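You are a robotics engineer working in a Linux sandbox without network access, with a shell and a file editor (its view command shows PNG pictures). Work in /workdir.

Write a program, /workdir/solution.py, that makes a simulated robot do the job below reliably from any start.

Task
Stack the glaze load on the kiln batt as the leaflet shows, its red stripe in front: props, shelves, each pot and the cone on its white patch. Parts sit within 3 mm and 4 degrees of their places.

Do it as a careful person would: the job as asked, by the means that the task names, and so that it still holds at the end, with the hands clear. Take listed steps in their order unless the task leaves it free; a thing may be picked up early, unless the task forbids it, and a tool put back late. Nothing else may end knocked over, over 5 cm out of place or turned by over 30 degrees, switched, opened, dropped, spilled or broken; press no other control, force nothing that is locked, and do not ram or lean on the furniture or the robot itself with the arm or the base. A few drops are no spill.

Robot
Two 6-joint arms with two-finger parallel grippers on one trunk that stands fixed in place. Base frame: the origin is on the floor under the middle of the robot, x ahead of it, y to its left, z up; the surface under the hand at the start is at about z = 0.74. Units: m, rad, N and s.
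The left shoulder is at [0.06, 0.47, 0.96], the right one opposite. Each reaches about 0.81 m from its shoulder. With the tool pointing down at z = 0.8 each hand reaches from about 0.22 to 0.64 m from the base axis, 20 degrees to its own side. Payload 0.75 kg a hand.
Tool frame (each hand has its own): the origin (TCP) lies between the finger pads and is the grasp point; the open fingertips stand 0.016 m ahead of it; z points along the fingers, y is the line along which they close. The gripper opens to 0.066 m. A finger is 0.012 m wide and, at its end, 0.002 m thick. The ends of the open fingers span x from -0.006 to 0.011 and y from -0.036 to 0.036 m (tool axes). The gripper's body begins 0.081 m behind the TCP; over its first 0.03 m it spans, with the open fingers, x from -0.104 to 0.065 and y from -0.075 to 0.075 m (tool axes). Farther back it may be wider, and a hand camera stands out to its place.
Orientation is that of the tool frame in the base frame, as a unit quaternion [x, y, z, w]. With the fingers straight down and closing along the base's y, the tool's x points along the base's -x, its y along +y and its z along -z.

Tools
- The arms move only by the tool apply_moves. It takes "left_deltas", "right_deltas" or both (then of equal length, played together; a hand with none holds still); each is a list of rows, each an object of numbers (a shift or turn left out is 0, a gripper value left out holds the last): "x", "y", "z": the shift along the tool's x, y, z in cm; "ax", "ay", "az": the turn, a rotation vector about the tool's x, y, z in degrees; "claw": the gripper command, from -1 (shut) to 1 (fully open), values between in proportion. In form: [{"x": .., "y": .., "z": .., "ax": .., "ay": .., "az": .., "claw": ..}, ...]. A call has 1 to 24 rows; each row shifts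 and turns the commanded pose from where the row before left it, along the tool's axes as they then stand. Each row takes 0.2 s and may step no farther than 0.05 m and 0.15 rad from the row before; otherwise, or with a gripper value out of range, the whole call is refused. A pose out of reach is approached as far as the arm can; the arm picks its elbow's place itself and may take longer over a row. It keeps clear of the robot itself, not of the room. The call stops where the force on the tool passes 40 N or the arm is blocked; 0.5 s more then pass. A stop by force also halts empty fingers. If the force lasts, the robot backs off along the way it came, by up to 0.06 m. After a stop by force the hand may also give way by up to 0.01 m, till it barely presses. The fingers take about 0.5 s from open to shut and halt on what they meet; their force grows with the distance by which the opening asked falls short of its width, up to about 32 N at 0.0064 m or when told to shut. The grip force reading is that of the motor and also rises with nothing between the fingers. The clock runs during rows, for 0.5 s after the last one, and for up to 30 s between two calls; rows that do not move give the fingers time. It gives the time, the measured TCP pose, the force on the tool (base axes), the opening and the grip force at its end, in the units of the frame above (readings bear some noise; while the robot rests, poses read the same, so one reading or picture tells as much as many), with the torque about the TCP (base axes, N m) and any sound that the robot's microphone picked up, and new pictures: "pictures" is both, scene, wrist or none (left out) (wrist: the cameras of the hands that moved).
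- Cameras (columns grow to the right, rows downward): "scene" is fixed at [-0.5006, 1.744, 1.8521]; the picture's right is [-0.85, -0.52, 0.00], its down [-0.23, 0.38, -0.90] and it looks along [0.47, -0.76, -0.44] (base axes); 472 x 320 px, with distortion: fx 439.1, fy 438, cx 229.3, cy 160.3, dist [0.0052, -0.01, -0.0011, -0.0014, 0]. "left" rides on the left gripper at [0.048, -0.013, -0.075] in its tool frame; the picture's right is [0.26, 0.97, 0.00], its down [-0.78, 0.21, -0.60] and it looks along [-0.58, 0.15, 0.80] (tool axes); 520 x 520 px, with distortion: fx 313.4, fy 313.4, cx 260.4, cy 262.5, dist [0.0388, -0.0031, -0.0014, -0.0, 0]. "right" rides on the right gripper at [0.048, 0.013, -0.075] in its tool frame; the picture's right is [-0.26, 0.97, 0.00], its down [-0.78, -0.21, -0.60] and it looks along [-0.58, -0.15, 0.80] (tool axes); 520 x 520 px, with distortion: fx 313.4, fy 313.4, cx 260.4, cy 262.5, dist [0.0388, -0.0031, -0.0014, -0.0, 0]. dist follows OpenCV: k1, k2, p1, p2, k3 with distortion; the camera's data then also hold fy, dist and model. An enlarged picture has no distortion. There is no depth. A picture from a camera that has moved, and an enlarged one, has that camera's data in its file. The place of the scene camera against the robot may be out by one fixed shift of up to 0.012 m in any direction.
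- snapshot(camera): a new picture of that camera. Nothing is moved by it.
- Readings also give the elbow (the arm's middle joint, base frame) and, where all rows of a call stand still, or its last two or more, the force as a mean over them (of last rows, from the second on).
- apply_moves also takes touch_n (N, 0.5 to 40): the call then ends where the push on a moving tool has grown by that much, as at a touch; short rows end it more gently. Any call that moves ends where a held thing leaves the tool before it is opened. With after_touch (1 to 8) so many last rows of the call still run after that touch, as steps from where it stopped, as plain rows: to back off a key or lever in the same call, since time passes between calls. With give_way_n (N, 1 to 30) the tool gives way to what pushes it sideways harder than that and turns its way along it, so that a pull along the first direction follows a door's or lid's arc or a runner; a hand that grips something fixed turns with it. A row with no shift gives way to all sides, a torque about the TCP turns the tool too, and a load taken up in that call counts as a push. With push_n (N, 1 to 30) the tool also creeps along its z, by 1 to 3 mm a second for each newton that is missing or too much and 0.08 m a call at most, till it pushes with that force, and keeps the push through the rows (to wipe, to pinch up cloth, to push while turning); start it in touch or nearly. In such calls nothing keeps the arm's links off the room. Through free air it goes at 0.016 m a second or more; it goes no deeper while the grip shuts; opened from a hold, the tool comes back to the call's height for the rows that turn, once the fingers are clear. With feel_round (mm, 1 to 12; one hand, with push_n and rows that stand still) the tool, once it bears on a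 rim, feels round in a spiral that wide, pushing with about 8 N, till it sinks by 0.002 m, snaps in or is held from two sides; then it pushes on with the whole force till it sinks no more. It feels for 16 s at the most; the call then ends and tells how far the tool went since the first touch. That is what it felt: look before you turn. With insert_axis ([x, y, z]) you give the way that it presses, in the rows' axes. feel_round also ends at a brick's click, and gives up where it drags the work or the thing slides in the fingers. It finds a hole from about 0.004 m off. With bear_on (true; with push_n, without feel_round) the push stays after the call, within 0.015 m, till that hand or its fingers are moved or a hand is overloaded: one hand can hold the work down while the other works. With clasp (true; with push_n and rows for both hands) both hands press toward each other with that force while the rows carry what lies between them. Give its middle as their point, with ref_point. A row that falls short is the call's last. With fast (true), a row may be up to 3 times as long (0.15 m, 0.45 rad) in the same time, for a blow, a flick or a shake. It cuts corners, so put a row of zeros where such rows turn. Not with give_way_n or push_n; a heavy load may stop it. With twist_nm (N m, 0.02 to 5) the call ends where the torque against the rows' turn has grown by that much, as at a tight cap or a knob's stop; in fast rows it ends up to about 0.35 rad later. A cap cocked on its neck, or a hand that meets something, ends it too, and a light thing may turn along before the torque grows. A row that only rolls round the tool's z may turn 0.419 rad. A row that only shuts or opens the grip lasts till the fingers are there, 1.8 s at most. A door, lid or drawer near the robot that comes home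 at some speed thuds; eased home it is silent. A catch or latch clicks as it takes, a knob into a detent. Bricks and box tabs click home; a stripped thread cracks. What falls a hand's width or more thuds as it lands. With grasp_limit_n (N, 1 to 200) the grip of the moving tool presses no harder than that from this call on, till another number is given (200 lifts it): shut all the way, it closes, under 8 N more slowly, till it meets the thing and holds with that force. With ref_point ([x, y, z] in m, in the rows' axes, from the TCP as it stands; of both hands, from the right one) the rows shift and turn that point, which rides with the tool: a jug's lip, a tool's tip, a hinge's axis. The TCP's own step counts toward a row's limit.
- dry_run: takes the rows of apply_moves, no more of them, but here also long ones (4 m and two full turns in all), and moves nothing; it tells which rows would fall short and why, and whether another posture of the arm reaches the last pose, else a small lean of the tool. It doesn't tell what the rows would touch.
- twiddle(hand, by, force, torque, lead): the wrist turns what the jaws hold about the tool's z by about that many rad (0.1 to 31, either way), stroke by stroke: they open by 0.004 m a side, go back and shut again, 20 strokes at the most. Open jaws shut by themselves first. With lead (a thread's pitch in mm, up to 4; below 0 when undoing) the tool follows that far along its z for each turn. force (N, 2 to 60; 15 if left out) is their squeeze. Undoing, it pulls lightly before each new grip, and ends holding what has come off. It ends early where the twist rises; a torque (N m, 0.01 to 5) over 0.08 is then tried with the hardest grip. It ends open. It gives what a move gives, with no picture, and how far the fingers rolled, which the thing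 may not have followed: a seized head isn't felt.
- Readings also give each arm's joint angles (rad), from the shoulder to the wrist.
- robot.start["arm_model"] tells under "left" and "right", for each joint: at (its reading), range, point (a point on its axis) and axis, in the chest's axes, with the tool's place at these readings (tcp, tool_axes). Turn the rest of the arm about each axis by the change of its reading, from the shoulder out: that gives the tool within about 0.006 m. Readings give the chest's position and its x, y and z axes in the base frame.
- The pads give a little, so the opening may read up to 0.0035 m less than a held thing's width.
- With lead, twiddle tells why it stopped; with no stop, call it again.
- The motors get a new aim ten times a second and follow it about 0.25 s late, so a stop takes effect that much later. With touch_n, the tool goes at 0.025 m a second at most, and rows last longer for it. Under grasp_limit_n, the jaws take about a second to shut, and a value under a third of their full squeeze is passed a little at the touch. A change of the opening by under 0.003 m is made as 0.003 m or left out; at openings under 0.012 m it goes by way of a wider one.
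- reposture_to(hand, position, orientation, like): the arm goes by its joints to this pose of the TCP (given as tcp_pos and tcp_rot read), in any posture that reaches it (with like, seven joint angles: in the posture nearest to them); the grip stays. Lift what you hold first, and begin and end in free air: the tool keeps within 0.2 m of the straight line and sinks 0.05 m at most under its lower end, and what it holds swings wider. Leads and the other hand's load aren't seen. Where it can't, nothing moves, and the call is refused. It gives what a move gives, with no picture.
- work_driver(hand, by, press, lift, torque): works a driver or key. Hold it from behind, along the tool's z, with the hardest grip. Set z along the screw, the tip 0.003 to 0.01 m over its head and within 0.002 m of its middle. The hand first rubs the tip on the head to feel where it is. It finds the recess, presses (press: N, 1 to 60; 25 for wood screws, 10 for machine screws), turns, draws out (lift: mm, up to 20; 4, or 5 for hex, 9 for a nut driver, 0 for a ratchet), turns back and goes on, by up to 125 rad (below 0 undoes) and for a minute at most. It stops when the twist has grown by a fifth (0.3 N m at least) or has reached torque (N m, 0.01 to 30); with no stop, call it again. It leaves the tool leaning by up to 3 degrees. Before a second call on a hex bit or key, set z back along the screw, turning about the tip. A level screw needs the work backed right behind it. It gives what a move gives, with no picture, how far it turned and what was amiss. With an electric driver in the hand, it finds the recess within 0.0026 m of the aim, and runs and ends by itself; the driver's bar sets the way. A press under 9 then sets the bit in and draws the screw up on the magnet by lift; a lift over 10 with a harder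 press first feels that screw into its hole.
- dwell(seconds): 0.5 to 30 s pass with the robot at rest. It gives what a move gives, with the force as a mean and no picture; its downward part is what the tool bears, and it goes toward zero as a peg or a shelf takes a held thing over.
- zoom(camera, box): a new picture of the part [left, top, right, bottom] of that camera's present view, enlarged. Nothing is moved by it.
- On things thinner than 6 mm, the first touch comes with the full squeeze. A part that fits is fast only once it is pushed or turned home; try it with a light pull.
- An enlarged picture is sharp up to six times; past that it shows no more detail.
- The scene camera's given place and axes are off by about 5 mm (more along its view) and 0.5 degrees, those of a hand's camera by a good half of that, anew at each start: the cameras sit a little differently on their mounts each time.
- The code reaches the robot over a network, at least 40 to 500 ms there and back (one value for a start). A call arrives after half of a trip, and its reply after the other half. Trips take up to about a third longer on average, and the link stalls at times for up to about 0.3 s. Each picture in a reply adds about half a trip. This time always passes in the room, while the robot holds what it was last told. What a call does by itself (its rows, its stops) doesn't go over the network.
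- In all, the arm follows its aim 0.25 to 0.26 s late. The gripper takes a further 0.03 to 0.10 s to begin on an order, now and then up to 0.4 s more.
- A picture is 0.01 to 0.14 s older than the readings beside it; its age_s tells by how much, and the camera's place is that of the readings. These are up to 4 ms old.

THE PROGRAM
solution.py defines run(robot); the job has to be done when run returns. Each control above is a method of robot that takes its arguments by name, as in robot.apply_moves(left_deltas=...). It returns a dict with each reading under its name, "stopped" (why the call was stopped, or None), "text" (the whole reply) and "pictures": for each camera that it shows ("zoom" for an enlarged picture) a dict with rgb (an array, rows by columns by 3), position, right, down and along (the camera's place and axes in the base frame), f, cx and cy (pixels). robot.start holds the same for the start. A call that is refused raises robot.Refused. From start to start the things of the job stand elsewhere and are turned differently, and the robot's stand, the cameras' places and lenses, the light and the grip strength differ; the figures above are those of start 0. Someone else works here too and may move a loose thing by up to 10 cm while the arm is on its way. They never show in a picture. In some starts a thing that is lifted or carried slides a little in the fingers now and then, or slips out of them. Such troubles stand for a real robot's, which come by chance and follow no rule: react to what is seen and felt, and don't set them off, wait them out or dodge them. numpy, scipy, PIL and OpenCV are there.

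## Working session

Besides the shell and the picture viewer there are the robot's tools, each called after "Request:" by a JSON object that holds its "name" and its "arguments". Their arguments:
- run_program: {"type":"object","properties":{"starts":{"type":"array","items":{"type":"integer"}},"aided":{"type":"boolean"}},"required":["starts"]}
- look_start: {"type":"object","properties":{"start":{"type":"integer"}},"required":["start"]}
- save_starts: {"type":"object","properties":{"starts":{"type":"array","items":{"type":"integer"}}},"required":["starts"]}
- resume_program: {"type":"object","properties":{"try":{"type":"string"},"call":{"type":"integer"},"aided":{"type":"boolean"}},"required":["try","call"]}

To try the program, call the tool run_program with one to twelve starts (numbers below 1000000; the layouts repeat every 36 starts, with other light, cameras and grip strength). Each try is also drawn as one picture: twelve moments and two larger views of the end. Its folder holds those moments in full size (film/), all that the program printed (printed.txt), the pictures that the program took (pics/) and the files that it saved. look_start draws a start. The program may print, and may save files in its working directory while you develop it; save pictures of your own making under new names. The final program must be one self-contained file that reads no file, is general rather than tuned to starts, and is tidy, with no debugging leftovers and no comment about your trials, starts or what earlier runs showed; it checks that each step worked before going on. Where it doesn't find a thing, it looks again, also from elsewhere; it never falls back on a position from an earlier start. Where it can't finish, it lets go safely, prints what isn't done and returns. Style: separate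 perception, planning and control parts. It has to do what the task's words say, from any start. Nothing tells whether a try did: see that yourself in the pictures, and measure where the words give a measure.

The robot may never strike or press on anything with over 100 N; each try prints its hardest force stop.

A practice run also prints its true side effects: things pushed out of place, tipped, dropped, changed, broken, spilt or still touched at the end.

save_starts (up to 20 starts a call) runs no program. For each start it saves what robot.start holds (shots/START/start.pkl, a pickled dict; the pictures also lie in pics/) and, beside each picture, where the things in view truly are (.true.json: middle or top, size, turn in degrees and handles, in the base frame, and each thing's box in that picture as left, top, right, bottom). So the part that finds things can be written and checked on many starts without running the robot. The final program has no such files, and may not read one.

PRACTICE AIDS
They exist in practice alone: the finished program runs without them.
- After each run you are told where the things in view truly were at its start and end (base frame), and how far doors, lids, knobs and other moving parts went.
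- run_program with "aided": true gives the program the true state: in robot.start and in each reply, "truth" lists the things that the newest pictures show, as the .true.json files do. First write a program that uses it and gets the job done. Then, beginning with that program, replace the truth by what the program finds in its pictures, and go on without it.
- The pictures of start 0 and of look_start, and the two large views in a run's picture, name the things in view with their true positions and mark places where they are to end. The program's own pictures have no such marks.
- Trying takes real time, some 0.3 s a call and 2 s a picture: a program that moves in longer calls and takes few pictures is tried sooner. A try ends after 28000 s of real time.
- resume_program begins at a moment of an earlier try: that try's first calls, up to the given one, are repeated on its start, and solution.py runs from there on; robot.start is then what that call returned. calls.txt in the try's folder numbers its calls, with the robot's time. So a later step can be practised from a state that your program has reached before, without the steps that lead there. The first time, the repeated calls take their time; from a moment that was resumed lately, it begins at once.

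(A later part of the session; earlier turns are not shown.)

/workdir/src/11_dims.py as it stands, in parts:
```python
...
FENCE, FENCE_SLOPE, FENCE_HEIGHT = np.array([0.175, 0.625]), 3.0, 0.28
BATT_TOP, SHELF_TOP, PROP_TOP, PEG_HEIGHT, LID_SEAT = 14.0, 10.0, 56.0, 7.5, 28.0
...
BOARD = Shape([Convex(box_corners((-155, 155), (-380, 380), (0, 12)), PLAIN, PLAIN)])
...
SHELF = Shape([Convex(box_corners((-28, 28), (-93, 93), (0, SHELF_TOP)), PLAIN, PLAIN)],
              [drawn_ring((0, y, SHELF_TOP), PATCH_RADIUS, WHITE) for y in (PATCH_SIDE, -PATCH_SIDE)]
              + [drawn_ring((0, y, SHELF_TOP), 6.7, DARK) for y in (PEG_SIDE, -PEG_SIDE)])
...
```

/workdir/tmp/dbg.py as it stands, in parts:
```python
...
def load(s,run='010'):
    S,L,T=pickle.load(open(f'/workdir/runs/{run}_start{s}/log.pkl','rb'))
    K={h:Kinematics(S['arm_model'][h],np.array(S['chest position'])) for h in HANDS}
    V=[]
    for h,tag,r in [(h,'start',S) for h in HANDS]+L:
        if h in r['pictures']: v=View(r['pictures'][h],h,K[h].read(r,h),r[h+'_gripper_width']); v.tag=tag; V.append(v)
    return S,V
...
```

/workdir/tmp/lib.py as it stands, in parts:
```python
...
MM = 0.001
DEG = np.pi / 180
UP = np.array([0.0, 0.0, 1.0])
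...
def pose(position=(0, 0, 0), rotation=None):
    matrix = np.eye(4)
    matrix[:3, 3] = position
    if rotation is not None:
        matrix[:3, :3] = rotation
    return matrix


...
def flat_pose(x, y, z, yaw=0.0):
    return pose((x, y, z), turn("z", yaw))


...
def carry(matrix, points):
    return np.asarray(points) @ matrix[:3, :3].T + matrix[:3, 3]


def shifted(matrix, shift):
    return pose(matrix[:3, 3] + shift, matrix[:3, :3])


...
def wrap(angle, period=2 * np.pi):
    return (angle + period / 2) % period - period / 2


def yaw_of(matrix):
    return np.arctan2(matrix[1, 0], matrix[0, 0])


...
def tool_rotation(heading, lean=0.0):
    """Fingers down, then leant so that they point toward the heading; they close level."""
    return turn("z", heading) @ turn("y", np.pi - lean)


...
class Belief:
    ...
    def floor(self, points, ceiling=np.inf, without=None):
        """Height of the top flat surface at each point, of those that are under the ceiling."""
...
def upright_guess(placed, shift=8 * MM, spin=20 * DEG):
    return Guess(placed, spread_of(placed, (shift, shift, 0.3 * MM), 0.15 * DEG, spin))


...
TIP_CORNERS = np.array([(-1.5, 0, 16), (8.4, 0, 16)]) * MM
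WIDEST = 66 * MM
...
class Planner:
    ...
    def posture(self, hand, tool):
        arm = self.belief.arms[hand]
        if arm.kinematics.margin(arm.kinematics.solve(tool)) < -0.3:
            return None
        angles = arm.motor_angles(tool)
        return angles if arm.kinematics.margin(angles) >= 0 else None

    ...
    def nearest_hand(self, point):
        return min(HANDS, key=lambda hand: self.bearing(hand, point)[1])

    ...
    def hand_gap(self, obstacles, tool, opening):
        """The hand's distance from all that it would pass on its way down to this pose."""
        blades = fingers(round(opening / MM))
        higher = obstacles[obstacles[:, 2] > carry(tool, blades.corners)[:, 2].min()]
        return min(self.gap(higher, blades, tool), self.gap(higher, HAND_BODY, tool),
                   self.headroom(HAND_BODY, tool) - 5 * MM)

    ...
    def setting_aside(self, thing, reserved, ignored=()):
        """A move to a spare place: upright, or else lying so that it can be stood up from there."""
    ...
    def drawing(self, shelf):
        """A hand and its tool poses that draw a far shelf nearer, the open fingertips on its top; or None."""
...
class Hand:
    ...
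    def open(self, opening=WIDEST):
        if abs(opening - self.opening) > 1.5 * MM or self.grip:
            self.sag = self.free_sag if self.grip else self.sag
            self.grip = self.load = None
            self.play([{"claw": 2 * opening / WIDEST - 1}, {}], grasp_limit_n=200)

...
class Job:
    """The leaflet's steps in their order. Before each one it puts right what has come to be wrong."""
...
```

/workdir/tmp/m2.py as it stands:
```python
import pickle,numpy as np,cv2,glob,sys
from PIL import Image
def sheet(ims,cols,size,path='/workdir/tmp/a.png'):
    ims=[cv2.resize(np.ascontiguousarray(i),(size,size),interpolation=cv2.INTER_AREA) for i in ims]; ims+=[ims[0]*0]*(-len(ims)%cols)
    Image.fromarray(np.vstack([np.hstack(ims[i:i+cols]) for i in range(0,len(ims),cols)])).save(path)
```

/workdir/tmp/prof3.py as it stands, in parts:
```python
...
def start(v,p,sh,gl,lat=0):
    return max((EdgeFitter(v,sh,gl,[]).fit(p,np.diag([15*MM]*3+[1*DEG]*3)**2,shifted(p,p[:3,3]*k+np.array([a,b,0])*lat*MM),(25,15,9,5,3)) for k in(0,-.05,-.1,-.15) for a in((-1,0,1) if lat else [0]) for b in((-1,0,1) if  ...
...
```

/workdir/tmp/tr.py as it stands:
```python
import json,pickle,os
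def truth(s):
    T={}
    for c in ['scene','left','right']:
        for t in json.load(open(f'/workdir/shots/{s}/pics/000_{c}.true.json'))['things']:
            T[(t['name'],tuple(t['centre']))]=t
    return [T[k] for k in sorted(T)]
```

View /workdir/runs/020_start324/film.png

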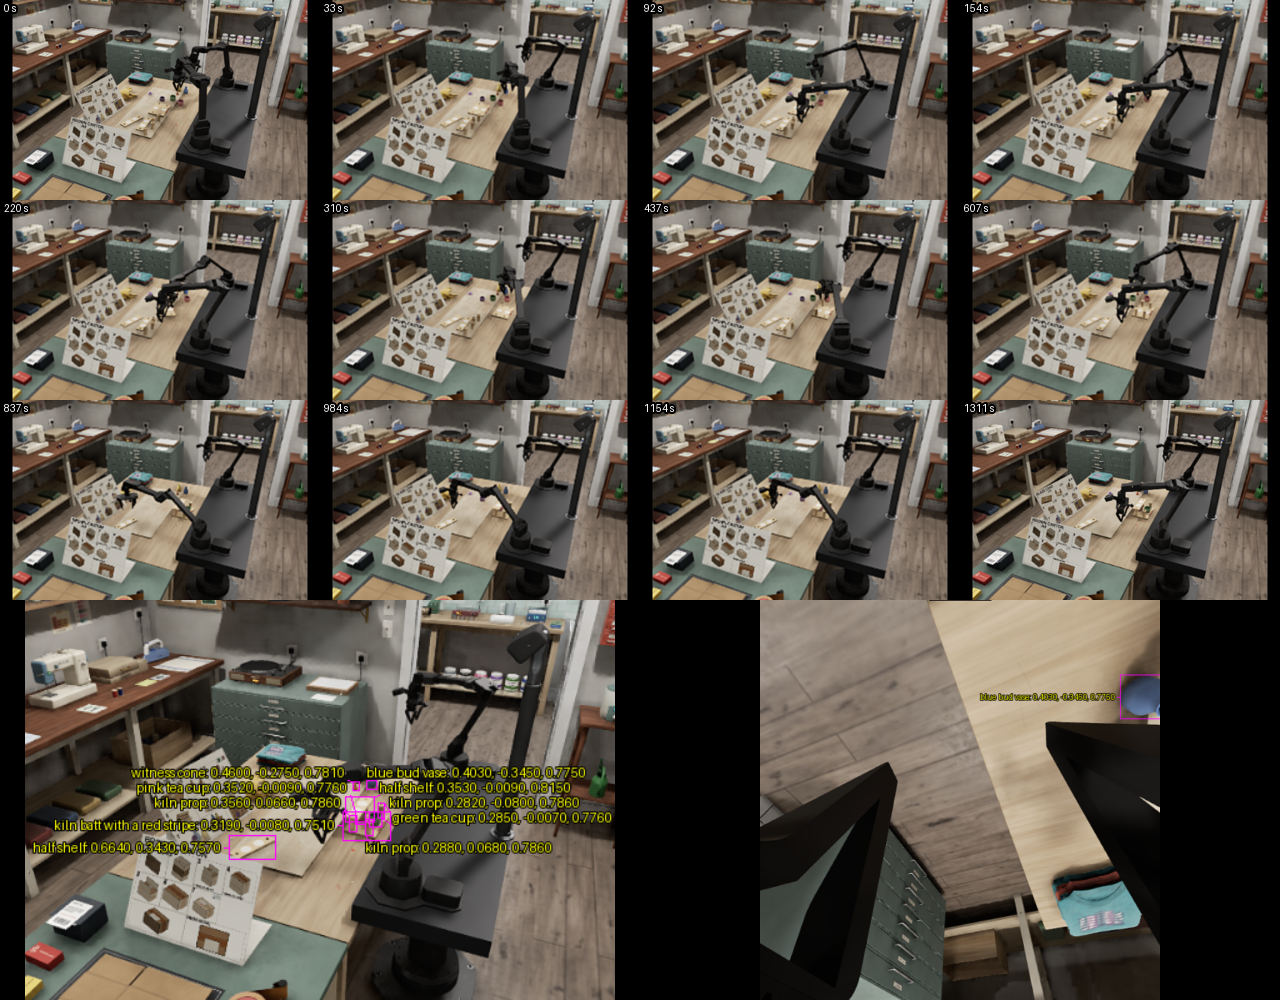

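```bash
cd /workdir; cat src/40_eyes.py
```

```text
# After so many views that should have shown a thing and didn't, it has to be looked for.
UNSEEN_LIMIT = 3


@dataclass
class Guess:
    """A pose that a thing may have, how sure that is, and how well pictures bear it out."""
    pose: np.ndarray
    spread: np.ndarray
    score: float = 0.0


def upright_guess(placed, shift=8 * MM, spin=20 * DEG):
    return Guess(placed, spread_of(placed, (shift, shift, 0.3 * MM), 0.15 * DEG, spin))


def loose_guess(shape, placed):
    spread = spread_of(placed, (8 * MM, 8 * MM, 3 * MM), 10 * DEG, 15 * DEG, shape.middle)
    return Guess(placed, spread)


def is_upright(placed):
    return tilt_of(placed) < 4 * DEG


def square_grid(radius, step):
    line = np.arange(-round(radius / step), round(radius / step) + 1) * step
    return np.array(box_corners(line, line, [0.0]))


class Eyes:
    """Finds the things in views and keeps the belief up to date."""

    AREA = np.stack(np.meshgrid(np.arange(0.19, 0.80, 3 * MM), np.arange(-0.69, 0.69, 3 * MM), indexing="ij"), -1)
    GOOD = 0.42

    def __init__(self, belief):
        self.belief = belief
        self.wood = {}

    # ---- following what is known

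    def calibrate_fingers(self, view):
        tips = self.belief.tips[view.hand]
        return self.track(view, tips, reaches=(30, 20, 10, 5, 3, 2), good=0.3)

    def shows(self, view, thing, placed):
        """Is the thing, at this pose in the camera's frame, in the picture and near enough to measure?"""
        middle = carry(placed, thing.shape.middle)
        border = -0.5 * thing.shape.radius / max(middle[2], 0.02) * view.focal[0]
        return 0.02 < middle[2] < 0.55 and view.within(view.project(middle), border)

    def measure(self, view, thing, reaches=(8, 5, 3, 2, 2)):
        self.belief.turn_to(view)
        expected = self.belief.seen_from(view, thing)
        return self.belief.fitter(view, thing, expected).fit(
            expected, self.belief.spread_in(view, thing), reaches=reaches)

    def surprises(self, view, thing, fit):
        miss = to_twist(inverse(self.belief.seen_from(view, thing)) @ fit.pose)
        return miss @ np.linalg.solve(self.belief.spread_in(view, thing), miss) > 40

    def track(self, view, thing, reaches=(8, 5, 3, 2, 2), good=GOOD):
        """Measure a thing near its expected pose. A surprising result counts only if it is very clear."""
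        fit = self.measure(view, thing, reaches)
        plain = fit.expected > 50
        if plain and fit.share > 0.6 and not thing.holder and self.surprises(view, thing, fit):
            self.belief.jostle(thing, 3 * MM)
            fit = self.measure(view, thing, reaches)
        if fit.expected < 20 or fit.share < good or self.surprises(view, thing, fit):
            thing.unseen += plain and not 0.3 < fit.share < good
            return None
        self.belief.accept(view, thing, fit)
        thing.unseen = 0
        return fit

    def confirm(self, view, thing):
        """Is a thing still there? From close by, too little of the batt may show to be tracked."""
        return bool(self.track(view, thing)) or thing.shape is BATT and self.measure(view, thing).share > 0.4

    def track_all(self, view, without=()):
        """Follow every known thing that the view shows, the best landmarks first."""
        for thing in self.belief.standing():
            if thing not in without and thing.shape is not BOARD and is_upright(thing.pose) \
                    and self.shows(view, thing, self.belief.seen_from(view, thing)):
                self.track(view, thing, good=0.5)

    def examine(self, thing, height, views):
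        """Measure a thing that should stand level at a height, near its believed pose; False if it isn't there."""
        def fitted(guesses):
            guesses = [self.slide(thing, guess, view, 0.01) for guess in guesses for view in views] + guesses
            fits = [self.weigh(thing, guess, views + views[:1]) for guess in guesses]
            return max(fits, key=lambda fit: fit.score)

        yaws = yaw_of(thing.pose) + np.array((0, 120, 240) if thing.shape is CONE else (0,)) * DEG
        level = fitted([upright_guess(flat_pose(*thing.pose[:2, 3], height, yaw), 3 * MM, 6 * DEG) for yaw in yaws])
        spread = spread_of(level.pose, 3 * MM, 3 * DEG, 6 * DEG, thing.shape.middle)
        free = fitted([Guess(shifted(level.pose, UP * rise), spread) for rise in (0, PEG_HEIGHT * MM)])
        rise = free.pose[2, 3] - height
        askew = rise > 2 * MM or rise > -1 * MM and tilt_of(free.pose) > 3 * DEG
        best = free if askew and free.score > level.score + 0.02 else level
        if best.score > 0.5:
            self.adopt(thing, best, views)
        return best.score > 0.5

    # ---- where something might be

    def learn_wood(self, views):
        for hand in HANDS:
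            near = [view.smooth[:300:6, ::6][view.lit[:300:6, ::6]] for view in views if view.hand == hand]
            if near:
                self.wood[hand] = np.median(tints(np.vstack(near)), axis=0)
        for view in views:
            view.wood = self.wood[view.hand]

    def in_range(self, points):
        """Is a place on the part of the table that the load can be on?"""
        gaps = [np.linalg.norm(points[..., :2] - arm.kinematics.shoulder[:2], axis=-1)
                for arm in self.belief.arms.values()]
        return (np.minimum(*gaps) < 0.78) & (points[..., 0] < 0.78) & (self.belief.beyond_fence(points) < -0.02)

    def spots(self, view, colour, height, radius, hidden=()):
        """Places at about this height where the view shows a blob of a colour, with their strengths."""
        into_camera = inverse(self.belief.camera(view))
        usable = view.lit.astype(np.uint8)
        for thing in hidden:
            seen = carry(into_camera @ thing.pose, thing.shape.skin)
            if seen[:, 2].min() > 0.02:
                cv2.fillConvexPoly(usable, cv2.convexHull(view.project(seen).astype(np.int32)), 0)
        ground = np.dstack([self.AREA, np.full(self.AREA.shape[:2], height)])
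        seen = carry(into_camera, ground)
        pixels = view.project(seen).astype(np.float32)
        layers = np.dstack([view.likeness(colour), usable]).astype(np.float32)
        value, valid = cv2.split(cv2.remap(layers, pixels, None, cv2.INTER_NEAREST))
        valid *= (seen[..., 2] > 0.03) & (seen[..., 2] < 0.6)

        def mean(width):
            sigma = width / (3 * MM)
            return cv2.GaussianBlur(value * valid, (0, 0), sigma) / (cv2.GaussianBlur(valid, (0, 0), sigma) + 0.1)

        strength = (mean(0.6 * radius) - mean(1.3 * radius)) * valid
        peaks = (strength == cv2.dilate(strength, np.ones((9, 9)))) & (strength > 0.05)
        peaks[peaks] = self.in_range(ground[peaks])
        return sorted(zip(strength[peaks], ground[peaks]), key=lambda spot: -spot[0])[:14]

    def seeds(self, thing, views):
        """The likeliest places of a round thing, each with the view that shows it best."""
        hidden = [other for other in self.belief.standing() if other is not thing and other.shape is not BOARD
                  and not (thing.glaze and other.shape in FLATS)]
        height = TABLE_Z + 0.01 + thing.shape.height / 2
        found = []
        for view in views:
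            eye = self.belief.camera(view)[:3, 3]
            found += [(strength / max(np.linalg.norm(point - eye), 0.25) ** 2, point, view)
                      for strength, point in self.spots(view, thing.glaze, height, thing.shape.radius, hidden)]
        seeds = []
        for _, point, view in sorted(found, key=lambda spot: -spot[0]):
            if all(np.linalg.norm(point - other) > 0.025 for other, _ in seeds):
                seeds.append((point, view))

        def promise(seed):
            guesses = self.postures(thing, *seed, tilts=RESTING_TILTS[thing.shape][:1], headings=14, spins=1)
            return max(self.slide(thing, guess, seed[1], 0.016).score for guess in guesses)

        return sorted(seeds[:5 if thing.glaze else 40], key=promise, reverse=True)

    def patch_pairs(self, view, gap, height):
        """Middles and directions of pairs of white patches that lie this far apart, at about this height."""
        points = [point for strength, point in self.spots(view, "white", height, 0.019) if strength > 0.14]
        return [((first + second) / 2, np.arctan2(*(second - first)[1::-1]))
                for first, second in itertools.combinations(points, 2)
                if abs(np.linalg.norm(second - first) / gap - 1) < 0.2]

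    def postures(self, thing, point, view, tilts=None, headings=16, spins=None, ceiling=np.inf):
        """The ways in which a round thing may stand, lean or lie with its middle on the ray through a point."""
        shape, eye = thing.shape, self.belief.camera(view)[:3, 3]
        spins = spins or (4 if shape is CONE else 1)

        def on_ray(rotation, height, share=0.5):
            middle = eye + (point - eye) * (height - eye[2]) / (point[2] - eye[2])
            return pose(middle - rotation @ (UP * shape.height * share), rotation)

        def angles(count):
            return np.arange(count) * 2 * np.pi / count

        brightest = 0.7 if shape is PROP else 0.5
        around = point + np.vstack([np.zeros(3), spokes(8) * (shape.radius + 0.012)])
        guesses = [upright_guess(on_ray(turn("z", spin), level + shape.height * brightest, brightest))
                   for level in set(self.belief.floor(around, ceiling)) for spin in angles(4 * spins - 3)]
        for tilt in tilts or (27, *RESTING_TILTS[shape]):
            for heading in angles({27: headings // 2, 180: 1}.get(tilt, headings)):
                rotation = turn("z", heading) @ turn("y", tilt * DEG)
                height = carry(self.belief.rested(thing, on_ray(rotation, point[2]), ceiling), shape.middle)[2]
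                guesses += [loose_guess(shape, on_ray(rotation @ turn("z", spin), height)) for spin in angles(spins)]
        return guesses

    # ---- which guess is right

    def slide(self, thing, guess, view, radius):
        """Slide a guess over the ground to where the view's edges agree with it best."""
        into_camera = inverse(self.belief.camera(view))
        placed = into_camera @ guess.pose
        shifts = square_grid(radius, max(placed[2, 3] * 2.5 / view.focal[0], radius / 16))
        scores = self.belief.fitter(view, thing, placed).scan(placed, shifts @ into_camera[:3, :3].T)
        return Guess(shifted(guess.pose, shifts[scores.argmax()]), guess.spread, scores.max())

    def weigh(self, thing, guess, views, reaches=(8, 5, 3, 2, 2)):
        """Fit a guess in some views, one after the other, without touching the belief."""
        placed, spread, matched, expected = guess.pose, guess.spread, 0.0, 12.0
        for view in views:
            camera = self.belief.camera(view)
            seen = inverse(camera) @ placed
            unsure = self.belief.camera_spread(view, seen)
            fit = self.belief.fitter(view, thing, seen).fit(seen, spread + unsure, reaches=reaches)
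            matched, expected = matched + fit.matched, expected + fit.expected
            gain = spread @ np.linalg.solve(np.eye(6) + fit.information @ (spread + unsure), fit.information)
            step = spread @ np.linalg.solve(spread + unsure, to_twist(inverse(seen) @ fit.pose))
            placed, spread = placed @ from_twist(step), spread - gain @ spread + 0.02 * guess.spread
        return Guess(placed, guess.spread, matched / expected)

    def clearest(self, thing, placed, views, count):
        """The views that show most of a thing at this pose, and largest."""
        def clearness(view):
            seen = inverse(self.belief.camera(view)) @ placed
            if not self.shows(view, thing, seen):
                return 0
            return len(self.belief.fitter(view, thing, seen).expected_edges(seen)[0]) / np.linalg.norm(seen[:3, 3])

        ranked = sorted(((clearness(view), view) for view in views), key=lambda pair: -pair[0])
        return [view for value, view in ranked[:count] if value > 0.3 * ranked[0][0] and value > 0]

    def plausible(self, thing, guess):
        """Does the thing rest on something, and stay out of the others?"""
        middle = carry(guess.pose, thing.shape.middle)
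        if not self.in_range(middle):
            return False
        for other in self.belief.standing():
            if other is not thing and other.shape not in FLATS and thing.shape not in FLATS:
                if other.shape.distance(carry(inverse(other.pose), middle)) < 0.3 * thing.shape.radius:
                    return False
        if not is_upright(guess.pose):
            return abs(self.belief.rested(thing, guess.pose, middle[2])[2, 3] - guess.pose[2, 3]) < 9 * MM
        levels = self.belief.floor(middle + square_grid(5 * MM, 5 * MM), guess.pose[2, 3] + 0.02, thing)
        return np.abs(levels - guess.pose[2, 3]).min() < 3 * MM

    def best_of(self, thing, guesses, views, radius):
        """The guess that the views bear out best; standing upright wins a close call."""
        slid = sorted((self.slide(thing, guess, views[0], radius) for guess in guesses), key=lambda g: -g.score)
        finalists = [g for g in slid if is_upright(g.pose)][:3] + [g for g in slid if not is_upright(g.pose)][:4]
        best = Guess(None, None)
        for guess in finalists:
            upright = is_upright(guess.pose)
            guess = self.weigh(thing, guess, views)
            if not upright:
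                guess = self.weigh(thing, loose_guess(thing.shape, guess.pose), views, (4, 3, 2))
                guess.score -= 0.04 if tilt_of(guess.pose) > 8 * DEG else 0.15
            if guess.score > best.score and self.plausible(thing, guess):
                best = guess
        return best

    def adopt(self, thing, guess, views):
        self.belief.put(thing, guess.pose, guess.spread)
        for view in views:
            self.track(view, thing, good=0.35)

    # ---- finding things

    def recognise(self, thing, point, view, views):
        guesses = self.postures(thing, point, view)
        chosen = self.clearest(thing, guesses[0].pose, views, 3)
        return self.best_of(thing, guesses, chosen, 0.02) if chosen else Guess(None, None)

    def find_round(self, things, views, hint=None):
        """Look for things of one kind. Returns the places that are worth a closer look if some aren't found."""
        missing, doubtful = list(things), []
        seeds = self.seeds(missing[0], views)[:2 + 3 * len(things)]
        for point, view in seeds if hint is None else [(hint, views[0]), *seeds]:
            guess = self.recognise(missing[0], point, view, views)
            if guess.score > 0.52:
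                thing = missing.pop(0)
                self.adopt(thing, guess, self.clearest(thing, guess.pose, views, 4))
                if not missing:
                    return []
            else:
                doubtful.append((guess.score, point))
        return [point for _, point in sorted(doubtful, key=lambda pair: -pair[0])]

    def find_flat(self, thing, views, foot=TABLE_Z + 0.008, tilt=2 * DEG):
        """Look for the batt or a shelf by its two white patches; gives the best guess and its view."""
        gap, yaws = (2 * ROW, (0, np.pi)) if thing.shape is BATT else (2 * PATCH_SIDE, (np.pi / 2,))
        taken = [carry(other.pose, UP * FLATS[other.shape]) for other in self.belief.standing()
                 if other is not thing and other.shape in (BATT, SHELF)]
        best, best_view = Guess(None, None, 0.5), None
        for view in views:
            for (middle, direction), yaw in itertools.product(
                    self.patch_pairs(view, gap * MM, foot + FLATS[thing.shape]), yaws):
                placed = flat_pose(*middle[:2], foot, direction + yaw)
                guess = Guess(placed, spread_of(placed, (0.01, 0.01, 0.006 + 0.03 * tilt), tilt, 8 * DEG))
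                guess = self.weigh(thing, guess, [view], (14, 10, 7, 5, 3, 2, 2))
                if guess.score > best.score and all(np.linalg.norm(guess.pose[:3, 3] - top) > 0.04 for top in taken):
                    best, best_view = guess, view
        return best, best_view

    def find_shelf(self, shelf, views):
        """Look for a shelf lying flat, and then for one that rests on other things."""
        for foot, tilt in ((0.010, 2), (0.020, 9), (0.045, 9), (0.070, 9)):
            guess, view = self.find_flat(shelf, views, TABLE_Z + foot, tilt * DEG)
            if guess.score > 0.6 or view and tilt < 5:
                break
        else:
            return
        chosen = [view] + self.clearest(shelf, guess.pose, views, 3)
        guess = self.weigh(shelf, loose_guess(SHELF, guess.pose), chosen, (5, 3, 2))
        level = self.belief.floor(guess.pose[None, :3, 3], guess.pose[2, 3] + 0.008)[0]
        if tilt_of(guess.pose) < 3 * DEG and abs(guess.pose[2, 3] - level) < 5 * MM:
            placed = flat_pose(*guess.pose[:2, 3], level, yaw_of(guess.pose))
            guess = Guess(placed, spread_of(placed, (8 * MM, 8 * MM, 0.7 * MM), 0.7 * DEG, 5 * DEG))
        self.adopt(shelf, guess, chosen)

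    def sight_batt(self, batt, view):
        """Measure the batt even where it is far from its expected pose; this is what calibrates the arms."""
        if batt.pose is not None and self.track(view, batt, good=0.7):
            return True
        guess, _ = self.find_flat(batt, [view])
        if guess.score < 0.6:
            return False
        if batt.pose is None:
            placed = flat_pose(*guess.pose[:2, 3], TABLE_Z + FLATS[BOARD], yaw_of(guess.pose))
            self.belief.put(batt, placed, upright_guess(placed, 0.03).spread)
        self.belief.turn_to(view)
        expected = self.belief.seen_from(view, batt)
        fit = self.belief.fitter(view, batt, expected).fit(
            expected, self.belief.spread_in(view, batt), inverse(self.belief.camera(view)) @ guess.pose)
        if fit.share > 0.6:
            self.belief.accept(view, batt, fit)
        return fit.share > 0.6

    def find_batt(self, batt, views):
        """Sight the batt in the best of some views."""
        ranked = sorted(views, key=lambda view: -self.find_flat(batt, [view])[0].score)
        return any(self.sight_batt(batt, view) for view in ranked)

    def find_board(self, board, views):
        """Sweep the ware board's outline over the table, front to back and then sideways; True if it fits."""
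        placed = flat_pose(0.575, 0.0, TABLE_Z)
        for axis, span, yaws in ((0, 0.16, range(-10, 11)), (1, 0.3, [0]), (0, 0.01, np.linspace(-1, 1, 5))):
            shifts = np.outer(np.arange(-span, span, 2 * MM), np.eye(3)[axis])
            trials = [placed @ flat_pose(0, 0, 0, yaw * DEG) for yaw in yaws]
            scores = np.zeros((len(trials), len(shifts)))
            for view in views:
                into_camera = inverse(self.belief.camera(view))
                for row, trial in enumerate(trials):
                    fitter = EdgeFitter(view, BOARD, None, [])
                    scores[row] += fitter.scan(into_camera @ trial, shifts @ into_camera[:3, :3].T, False)
            row, column = np.unravel_index(scores.argmax(), scores.shape)
            placed = shifted(trials[row], shifts[column])
        guess = self.weigh(board, upright_guess(placed, 3 * MM, 1 * DEG), views)
        if guess.score > 0.55:
            self.adopt(board, upright_guess(flat_pose(*guess.pose[:2, 3], TABLE_Z, yaw_of(guess.pose)), 2 * MM), [])
        return guess.score > 0.55
```

```bash
cd /workdir; cat src/48_leaflet.py; cat tmp/dbg.py; ls runs/020_start324/pics | wc -l; ls runs/020_start324/pics | tail -8
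```

```text
# ======================================================================================
# Planning
# ======================================================================================

@dataclass(eq=False)
class Place:
    """A place in the stack: the things that may fill it, its spot on the batt in mm, the places below it,
    and the share of the allowed miss that is good enough for it."""
    stock: list
    spot: tuple
    below: list = ()
    bar: float = 0.5
    thing: Thing = None
    tries: int = 0

    @property
    def shape(self):
        return self.stock[0].shape

    def covers(self, other):
        return any(place is other or place.covers(other) for place in self.below)


class Leaflet:
    """The load and its places, in the order of the leaflet's steps. The batt's x points away from its stripe."""

    WORST = 0.8

    def __init__(self):
        self.board, self.batt = Thing("ware board", BOARD), Thing("batt", BATT)
        props = [Thing("prop", PROP) for _ in range(4)]
        shelves = [Thing("half shelf", SHELF) for _ in range(2)]
        deck = BATT_TOP + PROP_TOP + SHELF_TOP
        ground = [Place(props, (x, y, BATT_TOP), bar=0.6) for x, y in PEG_SPOTS] + [
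            Place([Thing("green cup", CUP, "green")], (-ROW, 0, BATT_TOP)),
            Place([Thing("pink cup", CUP, "pink")], (ROW, 0, BATT_TOP))]
        back, front = (Place(shelves, (x, 0, BATT_TOP + PROP_TOP), ground, 0.7) for x in (ROW, -ROW))
        ink_pot = Place([Thing("ink pot", INK_POT, "purple")], (-ROW, PATCH_SIDE, deck), [front], 0.42)
        upper = [Place([Thing("blue vase", VASE, "blue")], (ROW, PATCH_SIDE, deck), [back]),
                 Place([Thing("yellow vase", VASE, "yellow")], (ROW, -PATCH_SIDE, deck), [back]),
                 ink_pot,
                 Place([Thing("cone", CONE, "orange")], (-ROW, -PATCH_SIDE, deck), [front]),
                 Place([Thing("lid", LID, "purple")], (-ROW, PATCH_SIDE, deck + LID_SEAT), [ink_pot], 0.75)]
        self.places = [*ground, back, front, *upper]
        self.kinds = [shelves, *(place.stock for place in ground[4:] + upper), props]
        self.things = [self.board, self.batt, *itertools.chain(*self.kinds)]

    def bearers(self, place):
        """The things that a place rests on, other than the batt."""
        return [lower.thing for lower in place.below if lower.spot[0] == place.spot[0] and lower.shape is not CUP]

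    def marks(self, place):
        """The pose of a place as the batt marks it, and as the things that bear it do."""
        drawn = self.batt.pose @ pose(np.array(place.spot) * MM)
        bearers = [thing.pose for thing in self.bearers(place) if thing]
        if not bearers:
            return drawn, drawn
        if place.shape is SHELF:
            tops = [carry(prop, UP * PROP_TOP * MM) for prop in bearers]
            if len(tops) < 2:
                return drawn, drawn
            across = np.arctan2(*(tops[0] - tops[1])[1::-1]) - np.pi / 2
            return drawn, flat_pose(*np.mean(tops, axis=0)[:2], drawn[2, 3], across)
        side = np.sign(bearers[0][:3, 1] @ drawn[:3, 1])
        spot = (0, 0, LID_SEAT) if place.shape is LID else (0, side * place.spot[1], SHELF_TOP)
        return drawn, pose(carry(bearers[0], np.array(spot) * MM), drawn[:3, :3])

    def goal(self, place):
        """The pose to aim at. Pegs and mouths have to be met; a pot goes midway between its two marks."""
        return blend(*self.marks(place), 1.0 if place.shape in (SHELF, LID) else 0.5)

    def misfit(self, place, thing):
        """How far a thing is from either mark of a place, as a share of the 3 mm and 4 degrees that are allowed.

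        A thing that seems to stand a millimetre high or low is taken to rest on its seat.
        """
        shares = []
        for mark in self.marks(place):
            miss = inverse(mark) @ thing.pose
            spin = {CONE: wrap(yaw_of(miss)), SHELF: wrap(yaw_of(miss), np.pi)}.get(thing.shape, 0.0)
            rise = miss[2, 3] * (abs(miss[2, 3]) > 1.3 * MM)
            shares += [np.linalg.norm([*miss[:2, 3], rise]) / (3 * MM), np.hypot(tilt_of(miss), spin) / (4 * DEG)]
        return max(shares)

    def sits(self, place, thing, slack=0.0):
        """Is a thing well within what is allowed? The bar is eased a little with each try."""
        return self.misfit(place, thing) < min(place.bar + slack + 0.05 * max(place.tries - 1, 0), self.WORST)

    def stays(self, place, thing):
        """Is a stacked thing still near enough, now that later work may have nudged it?"""
        return self.sits(place, thing, 0.25)

    def place_of(self, thing):
        return next((place for place in self.places if place.thing is thing), None)

    def vacate(self, thing):
        for place in self.places:
            place.thing = None if place.thing is thing else place.thing

    def shaded(self, thing):
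        """Is a thing under a shelf, where it may not show?"""
        place = self.place_of(thing)
        return bool(place) and any(upper.thing and upper.shape is SHELF and upper.covers(place)
                                   and upper.spot[0] == place.spot[0] for upper in self.places)

    def loose(self):
        """The things of the load that aren't in the stack."""
        return [thing for thing in self.things[2:] if not self.place_of(thing)]

    def candidate(self, place):
        """The loose thing that is handiest for a place: a near one, and one that stands if there is any."""
        def bother(thing):
            if thing.pose is None:
                return np.inf
            distance = np.linalg.norm((thing.pose - self.goal(place))[:3, 3])
            return distance + (distance > 0.03) * (0.5 * (tilt_of(thing.pose) > 45 * DEG) + 0.05 * len(thing.mishaps))

        return min((thing for thing in self.loose() if thing in place.stock), key=bother)

    def neighbours(self, thing):
        """The things that may hinder the hand at a thing: loose ones, then the stack from its top down."""
        def gap(other):
            return Planner.gap(carry(other.pose, other.shape.skin), thing.shape, thing.pose, 0.1)

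        loose = sorted((other for other in self.loose() if other.pose is not None and gap(other) < 0.08), key=gap)
        near = [place for place in self.places if place.thing and gap(place.thing) < 0.05]
        stacked = [place.thing for place in self.places[::-1]
                   if place.thing and (place in near or any(map(place.covers, near)))]
        return [other for other in loose + stacked if other is not thing]

    def intruder(self, place, thing):
        """A loose thing, other than the one that is to go to a place, which is near that or on the batt; or None."""
        for other in self.loose():
            if other is not thing and other.pose is not None:
                skin = carry(other.pose, other.shape.skin)
                on_batt = (np.abs(carry(inverse(self.batt.pose), skin.mean(0))) < BATT.bounds[1])[:2].all()
                awaited = any(other in free.stock and self.misfit(free, other) < 2
                              for free in self.places if not free.thing)
                if on_batt and not awaited or Planner.gap(skin, place.shape, self.goal(place)) < 8 * MM:
                    return other
        return None
import sys; sys.path.insert(0,'/workdir/tmp')
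from lib import *
from m2 import sheet
import pickle,time
np.set_printoptions(suppress=True,linewidth=200,precision=2)
def given(p):
    R=Rotation.from_matrix(np.array([p['right'],p['down'],p['along']]).T).as_matrix(); return pose(p['position'],R)
def overlay(f,placed,img=None,scale=1,reach=2,crop=None):
    im=cv2.resize(f.view.rgb,None,fx=scale,fy=scale,interpolation=cv2.INTER_CUBIC) if img is None else img
    pts,k,px,n=f.expected_edges(placed)
    if len(px):
        o,c=f.search(px,n,k,reach)
        for p,oo,cc in zip(px,o,c):
            cv2.circle(im,tuple((((p+.5)*scale-.5)*8).round().astype(int).tolist()),8,(0,255,0) if cc>.4 and abs(oo)<1.2 else (255,0,0),-1,shift=3)
    if crop and len(px):
        c=((px.min(0)+px.max(0))/2*scale).astype(int); r=int(np.ptp(px,axis=0).max()*scale*crop/2)+8
        im=cv2.copyMakeBorder(im,r,r,r,r,0)[c[1]:c[1]+2*r,c[0]:c[0]+2*r]
    return im
GL=dict(green='green',pink='pink',blue='blue',yellow='yellow',purple='purple',lid='purple',cone='orange')
SH=dict(cup=CUP,vase=VASE,lid=LID,pot=INK_POT,cone=CONE,prop=PROP,shelf=SHELF,batt=BATT,board=BOARD)
def shape_of(n): return [v for k,v in SH.items() if k in n][0]
def glaze_of(n): return ([v for k,v in GL.items() if k in n]+[None])[0]
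from tr import truth
def load(s,run='010'):
    S,L,T=pickle.load(open(f'/workdir/runs/{run}_start{s}/log.pkl','rb'))
    K={h:Kinematics(S['arm_model'][h],np.array(S['chest position'])) for h in HANDS}
    V=[]
    for h,tag,r in [(h,'start',S) for h in HANDS]+L:
        if h in r['pictures']: v=View(r['pictures'][h],h,K[h].read(r,h),r[h+'_gripper_width']); v.tag=tag; V.append(v)
    return S,V
def tpose(t): return flat_pose(*t['centre'][:2],t['foot_top_z'][0],(t['yaw']+90)*DEG)
492
483_left.json
483_left.png
484_left.json
484_left.png
485_left.json
485_left.png
486_left.json
486_left.png
```

```bash
cd /workdir/tmp; cat > t_draw.py <<'EOF'
from dbg import *
class Fake:
    Refused=KeyError
    def __init__(s,S): s.start=S
S=pickle.load(open('/workdir/shots/0/start.pkl','rb')); J=Job(Fake(S)); B,P=J.belief,J.planner
for t in truth(0): print(t['name'],np.round(t['centre'],3),t['yaw'],t['tilt'])
def put(t,p): B.put(t,p,upright_guess(p).spread)
put(J.leaflet.board,flat_pose(.575,.05,.74,0))
sh=J.leaflet.things[2]
put(sh,flat_pose(.664,.343,.752,(-113+90)*DEG))
shelf=sh; self=P
hand = self.nearest_hand(shelf.pose[:3, 3])
bearing, distance = self.bearing(hand, shelf.pose[:3, 3]); print(bearing/DEG,distance, FENCE, FENCE_SLOPE, FENCE_HEIGHT)
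across = yaw_of(shelf.pose) + np.pi * (abs(wrap(yaw_of(shelf.pose) - bearing)) > np.pi / 2)
frame, obstacles = flat_pose(*shelf.pose[:3, 3], across), self.obstacles([shelf])
higher = obstacles[obstacles[:, 2] > frame[2, 3] + SHELF.height / 2]
for lean, length, veer in itertools.product(np.arange(14, 45, 6) * DEG, (1.0, 0.35), (0, 0.5, -0.5)):
    pull = length * np.clip(distance - 0.52, 0.04, 0.16)
    frames = [frame @ flat_pose(-way, veer * way, 0) for way in np.linspace(0, pull, 5)]
    rotation = tool_rotation(0, lean)
    pressing = pose((-8 * MM, 0, SHELF_TOP * MM) - rotation @ TIP_CORNERS[1], rotation)
    tools = [place @ pressing for place in frames]
    level = np.ptp(self.belief.floor(carry(frames[-1], SHELF.corners), without=shelf)) < 2 * MM
    postures = [self.posture(hand, shifted(tool, UP * rise)) for tool in tools for rise in (-0.015, 0.03)]
    print(round(lean/DEG),length,veer,level,''.join('x' if a is None else '.' for a in postures),[round(self.hand_gap(obstacles, tool, WIDEST)*1e3) for tool in tools])
print(P.drawing(sh) is not None, P.setting_aside(sh,np.zeros((0,3))).hand)
print(carry(sh.pose,SHELF.corners).round(3)[:8], BOARD.bounds)
EOF
python3 t_draw.py; cat ../src/11_dims.py
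```

```text
TABLE_Z = 0.74
STAND_FRONT, STAND_TOP = 0.195, 0.835
# Leaflets lean away from the work area, so far behind and to the left of the ware board's middle.
FENCE, FENCE_SLOPE, FENCE_HEIGHT = np.array([0.175, 0.625]), 3.0, 0.28
BATT_TOP, SHELF_TOP, PROP_TOP, PEG_HEIGHT, LID_SEAT = 14.0, 10.0, 56.0, 7.5, 28.0
ROW, PEG_SIDE, PATCH_SIDE, PATCH_RADIUS = 34.0, 74.0, 31.0, 21.0
PEG = [(6, 0, UNSEEN), (6, 5.2, UNSEEN), (4.5, PEG_HEIGHT, PLAIN)]
PEG_SPOTS = list(itertools.product((ROW, -ROW), (PEG_SIDE, -PEG_SIDE)))

BOARD = Shape([Convex(box_corners((-155, 155), (-380, 380), (0, 12)), PLAIN, PLAIN)])
BATT = Shape([Convex(box_corners((-67.5, 67.5), (-92.5, 92.5), (0, BATT_TOP)), FAINT, FAINT)]
             + [Lathe(PEG, PLAIN, (x, y, BATT_TOP)) for x, y in PEG_SPOTS],
             [drawn_ring((x, 0, BATT_TOP), PATCH_RADIUS, WHITE) for x in (ROW, -ROW)]
             + [drawn_polygon([(-66, -45, BATT_TOP), (-66, 45, BATT_TOP),
                               (-60, 45, BATT_TOP), (-60, -45, BATT_TOP)], UP, RED)])
SHELF = Shape([Convex(box_corners((-28, 28), (-93, 93), (0, SHELF_TOP)), PLAIN, PLAIN)],
              [drawn_ring((0, y, SHELF_TOP), PATCH_RADIUS, WHITE) for y in (PATCH_SIDE, -PATCH_SIDE)]
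              + [drawn_ring((0, y, SHELF_TOP), 6.7, DARK) for y in (PEG_SIDE, -PEG_SIDE)])
PROP = Shape([Lathe([(14, 0, UNSEEN), (14, 6, UNSEEN), (11.5, 11, UNSEEN), (11.5, 45, UNSEEN),
                     (14, 50, UNSEEN), (14, PROP_TOP, PLAIN)], PLAIN),
              Lathe(PEG, PLAIN, (0, 0, PROP_TOP))])
CUP = Shape([Lathe([(18.4, 0, UNSEEN), (21.4, 5.5, GLAZE), (24.9, 12.5, UNSEEN), (26, 43.5, UNSEEN),
                    (24.5, 44, UNSEEN)], GLAZE, bare=5.4)], [drawn_ring((0, 0, 43.7), 22.9, DARK)])
VASE = Shape([Lathe([(15.5, 0, UNSEEN), (18, 5, GLAZE), (21.3, 12, UNSEEN), (21.4, 33.6, UNSEEN),
                     (10.9, 53, UNSEEN), (9.6, 62, UNSEEN), (12.1, 68.4, UNSEEN), (10.5, 70, UNSEEN)],
                    GLAZE, bare=4.9)])
INK_POT = Shape([Lathe([(20.2, 0, UNSEEN), (23, 5.2, GLAZE), (22.8, 26, UNSEEN), (19.8, 34, UNSEEN)],
                       GLAZE, bare=5.1)], [drawn_ring((0, 0, 34), 17, DARK)])
LID = Shape([Lathe([(14, 0, UNSEEN), (16, 3, UNSEEN), (16, 6.3, UNSEEN), (21.5, 6.3, UNSEEN), (21.5, 9.5, PLAIN),
                    (7, 12.4, UNSEEN), (6.9, 20.2, UNSEEN), (8, 21.5, UNSEEN), (6, 25.5, UNSEEN)],
                   GLAZE, bare=6.2)])
CONE = Shape([Lathe([(14, 0, UNSEEN), (14, 8.3, UNSEEN)], GLAZE),
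              Convex([radius * turn("z", -np.pi / 2) @ spoke + (0, -lean, z) for spoke in spokes(3)
                      for radius, lean, z in ((9.7, 0, 8.3), (2, 5.3, 58))], GLAZE, PLAIN)])


FLATS = {BOARD: 12 * MM, BATT: BATT_TOP * MM, SHELF: SHELF_TOP * MM}
# The tilts, other than upright, in which a loose thing comes to rest.
RESTING_TILTS = {PROP: (90,), CUP: (88, 180), VASE: (90,), INK_POT: (90, 180), LID: (135,), CONE: (99,)}


def blade(side, opening, back):
    """One finger in the tool frame, from its tip to `back` mm behind the TCP."""
    corners = []
    for z in (16, -back):
        run = (16 - z) / 38
        inner, outer = opening / 2 + 3.4 * run, opening / 2 + 1.7 + 15.1 * run
        corners += box_corners((-1.5 - 13 * run, 8.4 + 8.1 * run), (side * inner, side * outer), (z,))
    return Convex(corners, DARK)


@lru_cache(maxsize=None)
def fingers(opening):
    """Both fingers with their brackets, for an opening in mm."""
    brackets = [Convex(box_corners((-28, 30), (side * opening / 2, side * (opening / 2 + 38)), (-81, -49)))
                for side in (1, -1)]
    return Shape([blade(1, opening, 60), blade(-1, opening, 60)] + brackets)


FINGERTIPS = Shape([blade(1, 66, 22), blade(-1, 66, 22)])
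HAND_BODY = Shape([Convex(box_corners((-106, 67), (-76, 76), (-150, -81))),
                   Convex(box_corners((-45, 45), (-45, 45), (-245, -150))),
                   Convex(box_corners((35, 72), (-38, 38), (-100, -66)))])


@dataclass(eq=False)
class Thing:
    """One part of the load.

    Its pose is in the base frame, or in the tool frame while a hand holds it. Its mishaps are the tool
    poses from which taking it has failed, and `unseen` counts the last views that should have shown it.
    """
    name: str
    shape: Shape
    glaze: str = None
    pose: np.ndarray = None
    holder: str = None
    mishaps: list = field(default_factory=list)
    unseen: int = 0Traceback (most recent call last):
  File "/workdir/tmp/t_draw.py", line 5, in <module>
    S=pickle.load(open('/workdir/shots/0/start.pkl','rb')); J=Job(Fake(S)); B,P=J.belief,J.planner
                                                              ~~~^^^^^^^^^
  File "/workdir/tmp/lib.py", line 2403, in __init__
    self.skills = Skills(robot, self.leaflet.things)
                  ~~~~~~^^^^^^^^^^^^^^^^^^^^^^^^^^^^
  File "/workdir/tmp/lib.py", line 2056, in __init__
    self.hands = {name: Hand(robot, name, self.belief.arms[name]) for name in HANDS}
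                        ~~~~^^^^^^^^^^^^^^^^^^^^^^^^^^^^^^^^^^^^^
  File "/workdir/tmp/lib.py", line 1936, in __init__
    self.take_stock()
    ~~~~~~~~~~~~~~~^^
  File "/workdir/tmp/lib.py", line 1953, in take_stock
    self.note(self.robot.reposture_to(hand=self.name, position=tool[:3, 3].tolist(),
              ^^^^^^^^^^^^^^^^^^^^^^^
AttributeError: 'Fake' object has no attribute 'reposture_to'
```

```bash
cd /workdir/tmp; sed -i 's/^S=pickle/Hand.take_stock=lambda s:None\nS=pickle/' t_draw.py; python3 t_draw.py; cat ../src/60_hand.py
```

```text
blue bud vase [ 0.4  -0.34  0.78] -77.0 0
green tea cup [ 0.46 -0.15  0.77] -7.0 0
half shelf [0.54 0.29 0.76] -90.0 0
half shelf [0.64 0.29 0.76] -113.0 0
ink pot lid [ 0.69 -0.18  0.77] -148.0 0
kiln batt with a red stripe [0.51 0.05 0.76] -90.0 0
kiln prop [0.46 0.2  0.78] -90.0 0
kiln prop [0.46 0.32 0.78] -90.0 0
kiln prop [0.47 0.26 0.78] 67.0 0
kiln prop [0.47 0.4  0.78] -72.0 0
pink tea cup [ 0.38 -0.12  0.76] -4.0 0
purple ink pot [ 0.55 -0.11  0.77] -90.0 0
ware board [0.57 0.05 0.75] -90.0 0
witness cone [ 0.46 -0.28  0.78] -90.0 0
-11.865230246313132 0.6171868517718115 [0.17 0.62] 3.0 0.28
14 1.0 0 False .......... [30, 30, 30, 30, 30]
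14 1.0 0.5 False .......... [30, 30, 30, 30, 30]
14 1.0 -0.5 False .......... [30, 30, 30, 30, 30]
14 0.35 0 False .......... [30, 30, 30, 30, 30]
14 0.35 0.5 False .......... [30, 30, 30, 30, 30]
14 0.35 -0.5 False .......... [30, 30, 30, 30, 30]
20 1.0 0 False .......... [30, 30, 30, 30, 30]
20 1.0 0.5 False .......... [30, 30, 30, 30, 30]
20 1.0 -0.5 False .......... [30, 30, 30, 30, 30]
20 0.35 0 False .......... [30, 30, 30, 30, 30]
20 0.35 0.5 False .......... [30, 30, 30, 30, 30]
20 0.35 -0.5 False .......... [30, 30, 30, 30, 30]
26 1.0 0 False .......... [30, 30, 30, 30, 30]
26 1.0 0.5 False .......... [30, 30, 30, 30, 30]
26 1.0 -0.5 False .......... [30, 30, 30, 30, 30]
26 0.35 0 False .......... [30, 30, 30, 30, 30]
26 0.35 0.5 False .......... [30, 30, 30, 30, 30]
26 0.35 -0.5 False .......... [30, 30, 30, 30, 30]
32 1.0 0 False ........x. [30, 30, 30, 30, 30]
32 1.0 0.5 False .......... [30, 30, 30, 30, 30]
32 1.0 -0.5 False ......x.x. [30, 30, 30, 30, 30]
32 0.35 0 False .......... [30, 30, 30, 30, 30]
32 0.35 0.5 False .......... [30, 30, 30, 30, 30]
32 0.35 -0.5 False .......... [30, 30, 30, 30, 30]
38 1.0 0 False ..x.x.xxxx [30, 30, 30, 30, 30]
38 1.0 0.5 False .......... [30, 30, 30, 30, 30]
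38 1.0 -0.5 False ..x.xxxxxx [30, 30, 30, 30, 30]
38 0.35 0 False ......x.x. [30, 30, 30, 30, 30]
38 0.35 0.5 False .......... [30, 30, 30, 30, 30]
38 0.35 -0.5 False ....x.x.x. [30, 30, 30, 30, 30]
44 1.0 0 False xxxxxxxxxx [20, 20, 20, 20, 20]
44 1.0 0.5 False xxxx..x.x. [20, 20, 20, 20, 30]
44 1.0 -0.5 False xxxxxxxxxx [20, 20, 20, 20, 20]
44 0.35 0 False xxxxxxxxxx [20, 20, 20, 20, 20]
44 0.35 0.5 False xxxxxxxx.. [20, 20, 20, 20, 20]
44 0.35 -0.5 False xxxxxxxxxx [20, 20, 20, 20, 20]
False None
[[0.6  0.27 0.75]
 [0.6  0.27 0.76]
 [0.68 0.44 0.75]
 [0.68 0.44 0.76]
 [0.65 0.25 0.75]
 [0.65 0.25 0.76]
 [0.73 0.42 0.75]
 [0.73 0.42 0.76]] (array([-0.15, -0.38,  0.  ]), array([0.15, 0.38, 0.01]))


# ======================================================================================
# Control
# ======================================================================================

class Setback(Exception):
    """A step went wrong and has to be tried afresh. A thing that is given as lost is looked for first."""

    def __init__(self, reason, lost=None):
        super().__init__(reason)
        self.lost = lost


class Hand:
    """Moves one arm and its gripper.

    The joints are soft and have friction: each trails its command by an angle that depends on the
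    way it last turned, and sags under a load. The commands lead by as much.
    """

    RISING = np.array([-0.1, -0.25, -0.55, -0.1, -0.2, -0.15]) * DEG
    FALLING = np.array([0.08, 1.4, 0.4, 0.1, 0.2, 0.15]) * DEG
    RESTING = (RISING + FALLING) / 2

    def __init__(self, robot, name, model):
        self.robot, self.name, self.model = robot, name, model
        self.note(robot.start)
        self.sag = self.free_sag = np.zeros(6)
        self.grip = self.load = self.source = None
        self.parked = False
        self.take_stock()

    def note(self, reply):
        self.reply = reply
        self.angles = self.model.kinematics.read(reply, self.name)
        self.opening = reply[f"{self.name}_gripper_width"]
        self.support = reply[f"{self.name}_wrist_force"][2]

    @property
    def tool(self):
        return self.model.tool(self.angles)

    def take_stock(self):
        """Command the arm to stay where it is, so that its command is known."""
        self.command = self.angles - self.RESTING - self.sag
        tool = self.model.kinematics.forward(self.command)
        try:
            self.note(self.robot.reposture_to(hand=self.name, position=tool[:3, 3].tolist(),
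                                              orientation=Rotation.from_matrix(tool[:3, :3]).as_quat().tolist(),
                                              like=list(self.reply[f"{self.name}_joint angles"])))
        except self.robot.Refused:
            pass

    def rows_to(self, command):
        """Rows that take the commanded posture to a new one, none of them too long."""
        for count in itertools.count(1):
            tools = [self.model.kinematics.forward(angles) for angles in np.linspace(self.command, command, count + 1)]
            steps = np.array([to_twist(inverse(first) @ second) for first, second in zip(tools, tools[1:])])
            if (np.linalg.norm(steps.reshape(-1, 2, 3), axis=2) < (0.048, 0.145)).all():
                self.command = command
                return [dict(zip(("x", "y", "z", "ax", "ay", "az"), np.r_[step[:3] * 100, step[3:] / DEG].tolist()))
                        for step in steps]

    def play(self, rows, picture=False, **options):
        for first in range(0, len(rows), 24):
            pictures = "wrist" if picture and first + 24 >= len(rows) else "none"
            try:
                self.note(self.robot.apply_moves(**{f"{self.name}_deltas": rows[first:first + 24]},
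                                                 pictures=pictures, **options))
                trouble = self.reply["stopped"] or "out of reach" in self.reply["text"] and "out of reach"
            except self.robot.Refused as refusal:
                trouble = f"refused, {refusal}"
            if trouble:
                self.take_stock()
                raise Setback(f"the {self.name} arm stopped short ({trouble})")

    def follow(self, path, picture=False, learn=0.5):
        """Go through a list of postures. What the joints miss at the end counts, in part, as sag."""
        expected, driven, rows = self.angles, np.zeros(6, bool), []
        for goal in path:
            moving = np.abs(goal - expected) > 0.04 * DEG
            lag = np.where(moving, np.where(goal > expected, self.RISING, self.FALLING), self.RESTING)
            expected = np.where(moving, goal, expected)
            rows += self.rows_to(np.where(driven & ~moving, self.command, expected - lag - self.sag))
            driven |= moving
        self.play(rows + [{}], picture)
        self.sag = (self.sag + learn * driven * (self.angles - expected)).clip(-2 * DEG, 2 * DEG)

    def miss(self, tool, point):
        """The shift and turn that would take a point that rides with the tool to its place at a tool pose."""
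        rotation = Rotation.from_matrix(tool[:3, :3] @ self.tool[:3, :3].T)
        return np.r_[carry(tool, point) - carry(self.tool, point), rotation.as_rotvec()]

    def is_at(self, tool, point, across, upright):
        miss = self.miss(tool, point)
        return np.hypot(*miss[:2]) < across and abs(miss[2]) < upright and abs(miss[5]) < 0.8 * DEG

    def settle(self, tool, point, across, upright, tries):
        """Correct the tool's pose till a point that rides with it is this near to its place."""
        for _ in range(tries):
            if self.is_at(tool, point, across, upright):
                return
            here, miss = carry(self.tool, point), self.miss(tool, point)
            weights = 1 / np.array([0.3 * MM, 0.3 * MM, 0.7 * upright, 1 * DEG, 1 * DEG, 0.3 * DEG])
            slopes = self.model.kinematics.jacobian(self.angles, here) * weights[:, None]
            reluctance = np.diag(1 / (np.array([0.15, 0.15, 0.1, 0.6, 0.6, 0.6]) * DEG) ** 2)
            self.follow([self.angles + np.linalg.solve(slopes.T @ slopes + reluctance, slopes.T @ (weights * miss))])

    def open(self, opening=WIDEST):
        if abs(opening - self.opening) > 1.5 * MM or self.grip:
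            self.sag = self.free_sag if self.grip else self.sag
            self.grip = self.load = None
            self.play([{"claw": 2 * opening / WIDEST - 1}, {}], grasp_limit_n=200)

    def shut(self, grip):
        """Shut the fingers; True if they stop at about the width of the grip."""
        self.grip, self.free_sag = grip, self.sag
        self.play([{"claw": -1}, {}], grasp_limit_n=grip.force)
        return -6 * MM < self.opening - grip.width * MM < 3 * MM

    @property
    def empty(self):
        return not self.grip or self.opening < 0.3 * self.grip.width * MM

    @property
    def grasp(self):
        """How the load is held now."""
        return Grasp(self.grip, inverse(self.load.pose))

    def relax(self):
        """Take the strain out of the joints, so that they stay put when the fingers open."""
        self.play(self.rows_to(self.angles - self.RESTING - self.sag))

    def pause(self):
        """Stand still and take a picture."""
        self.play([{}], picture=True)
```

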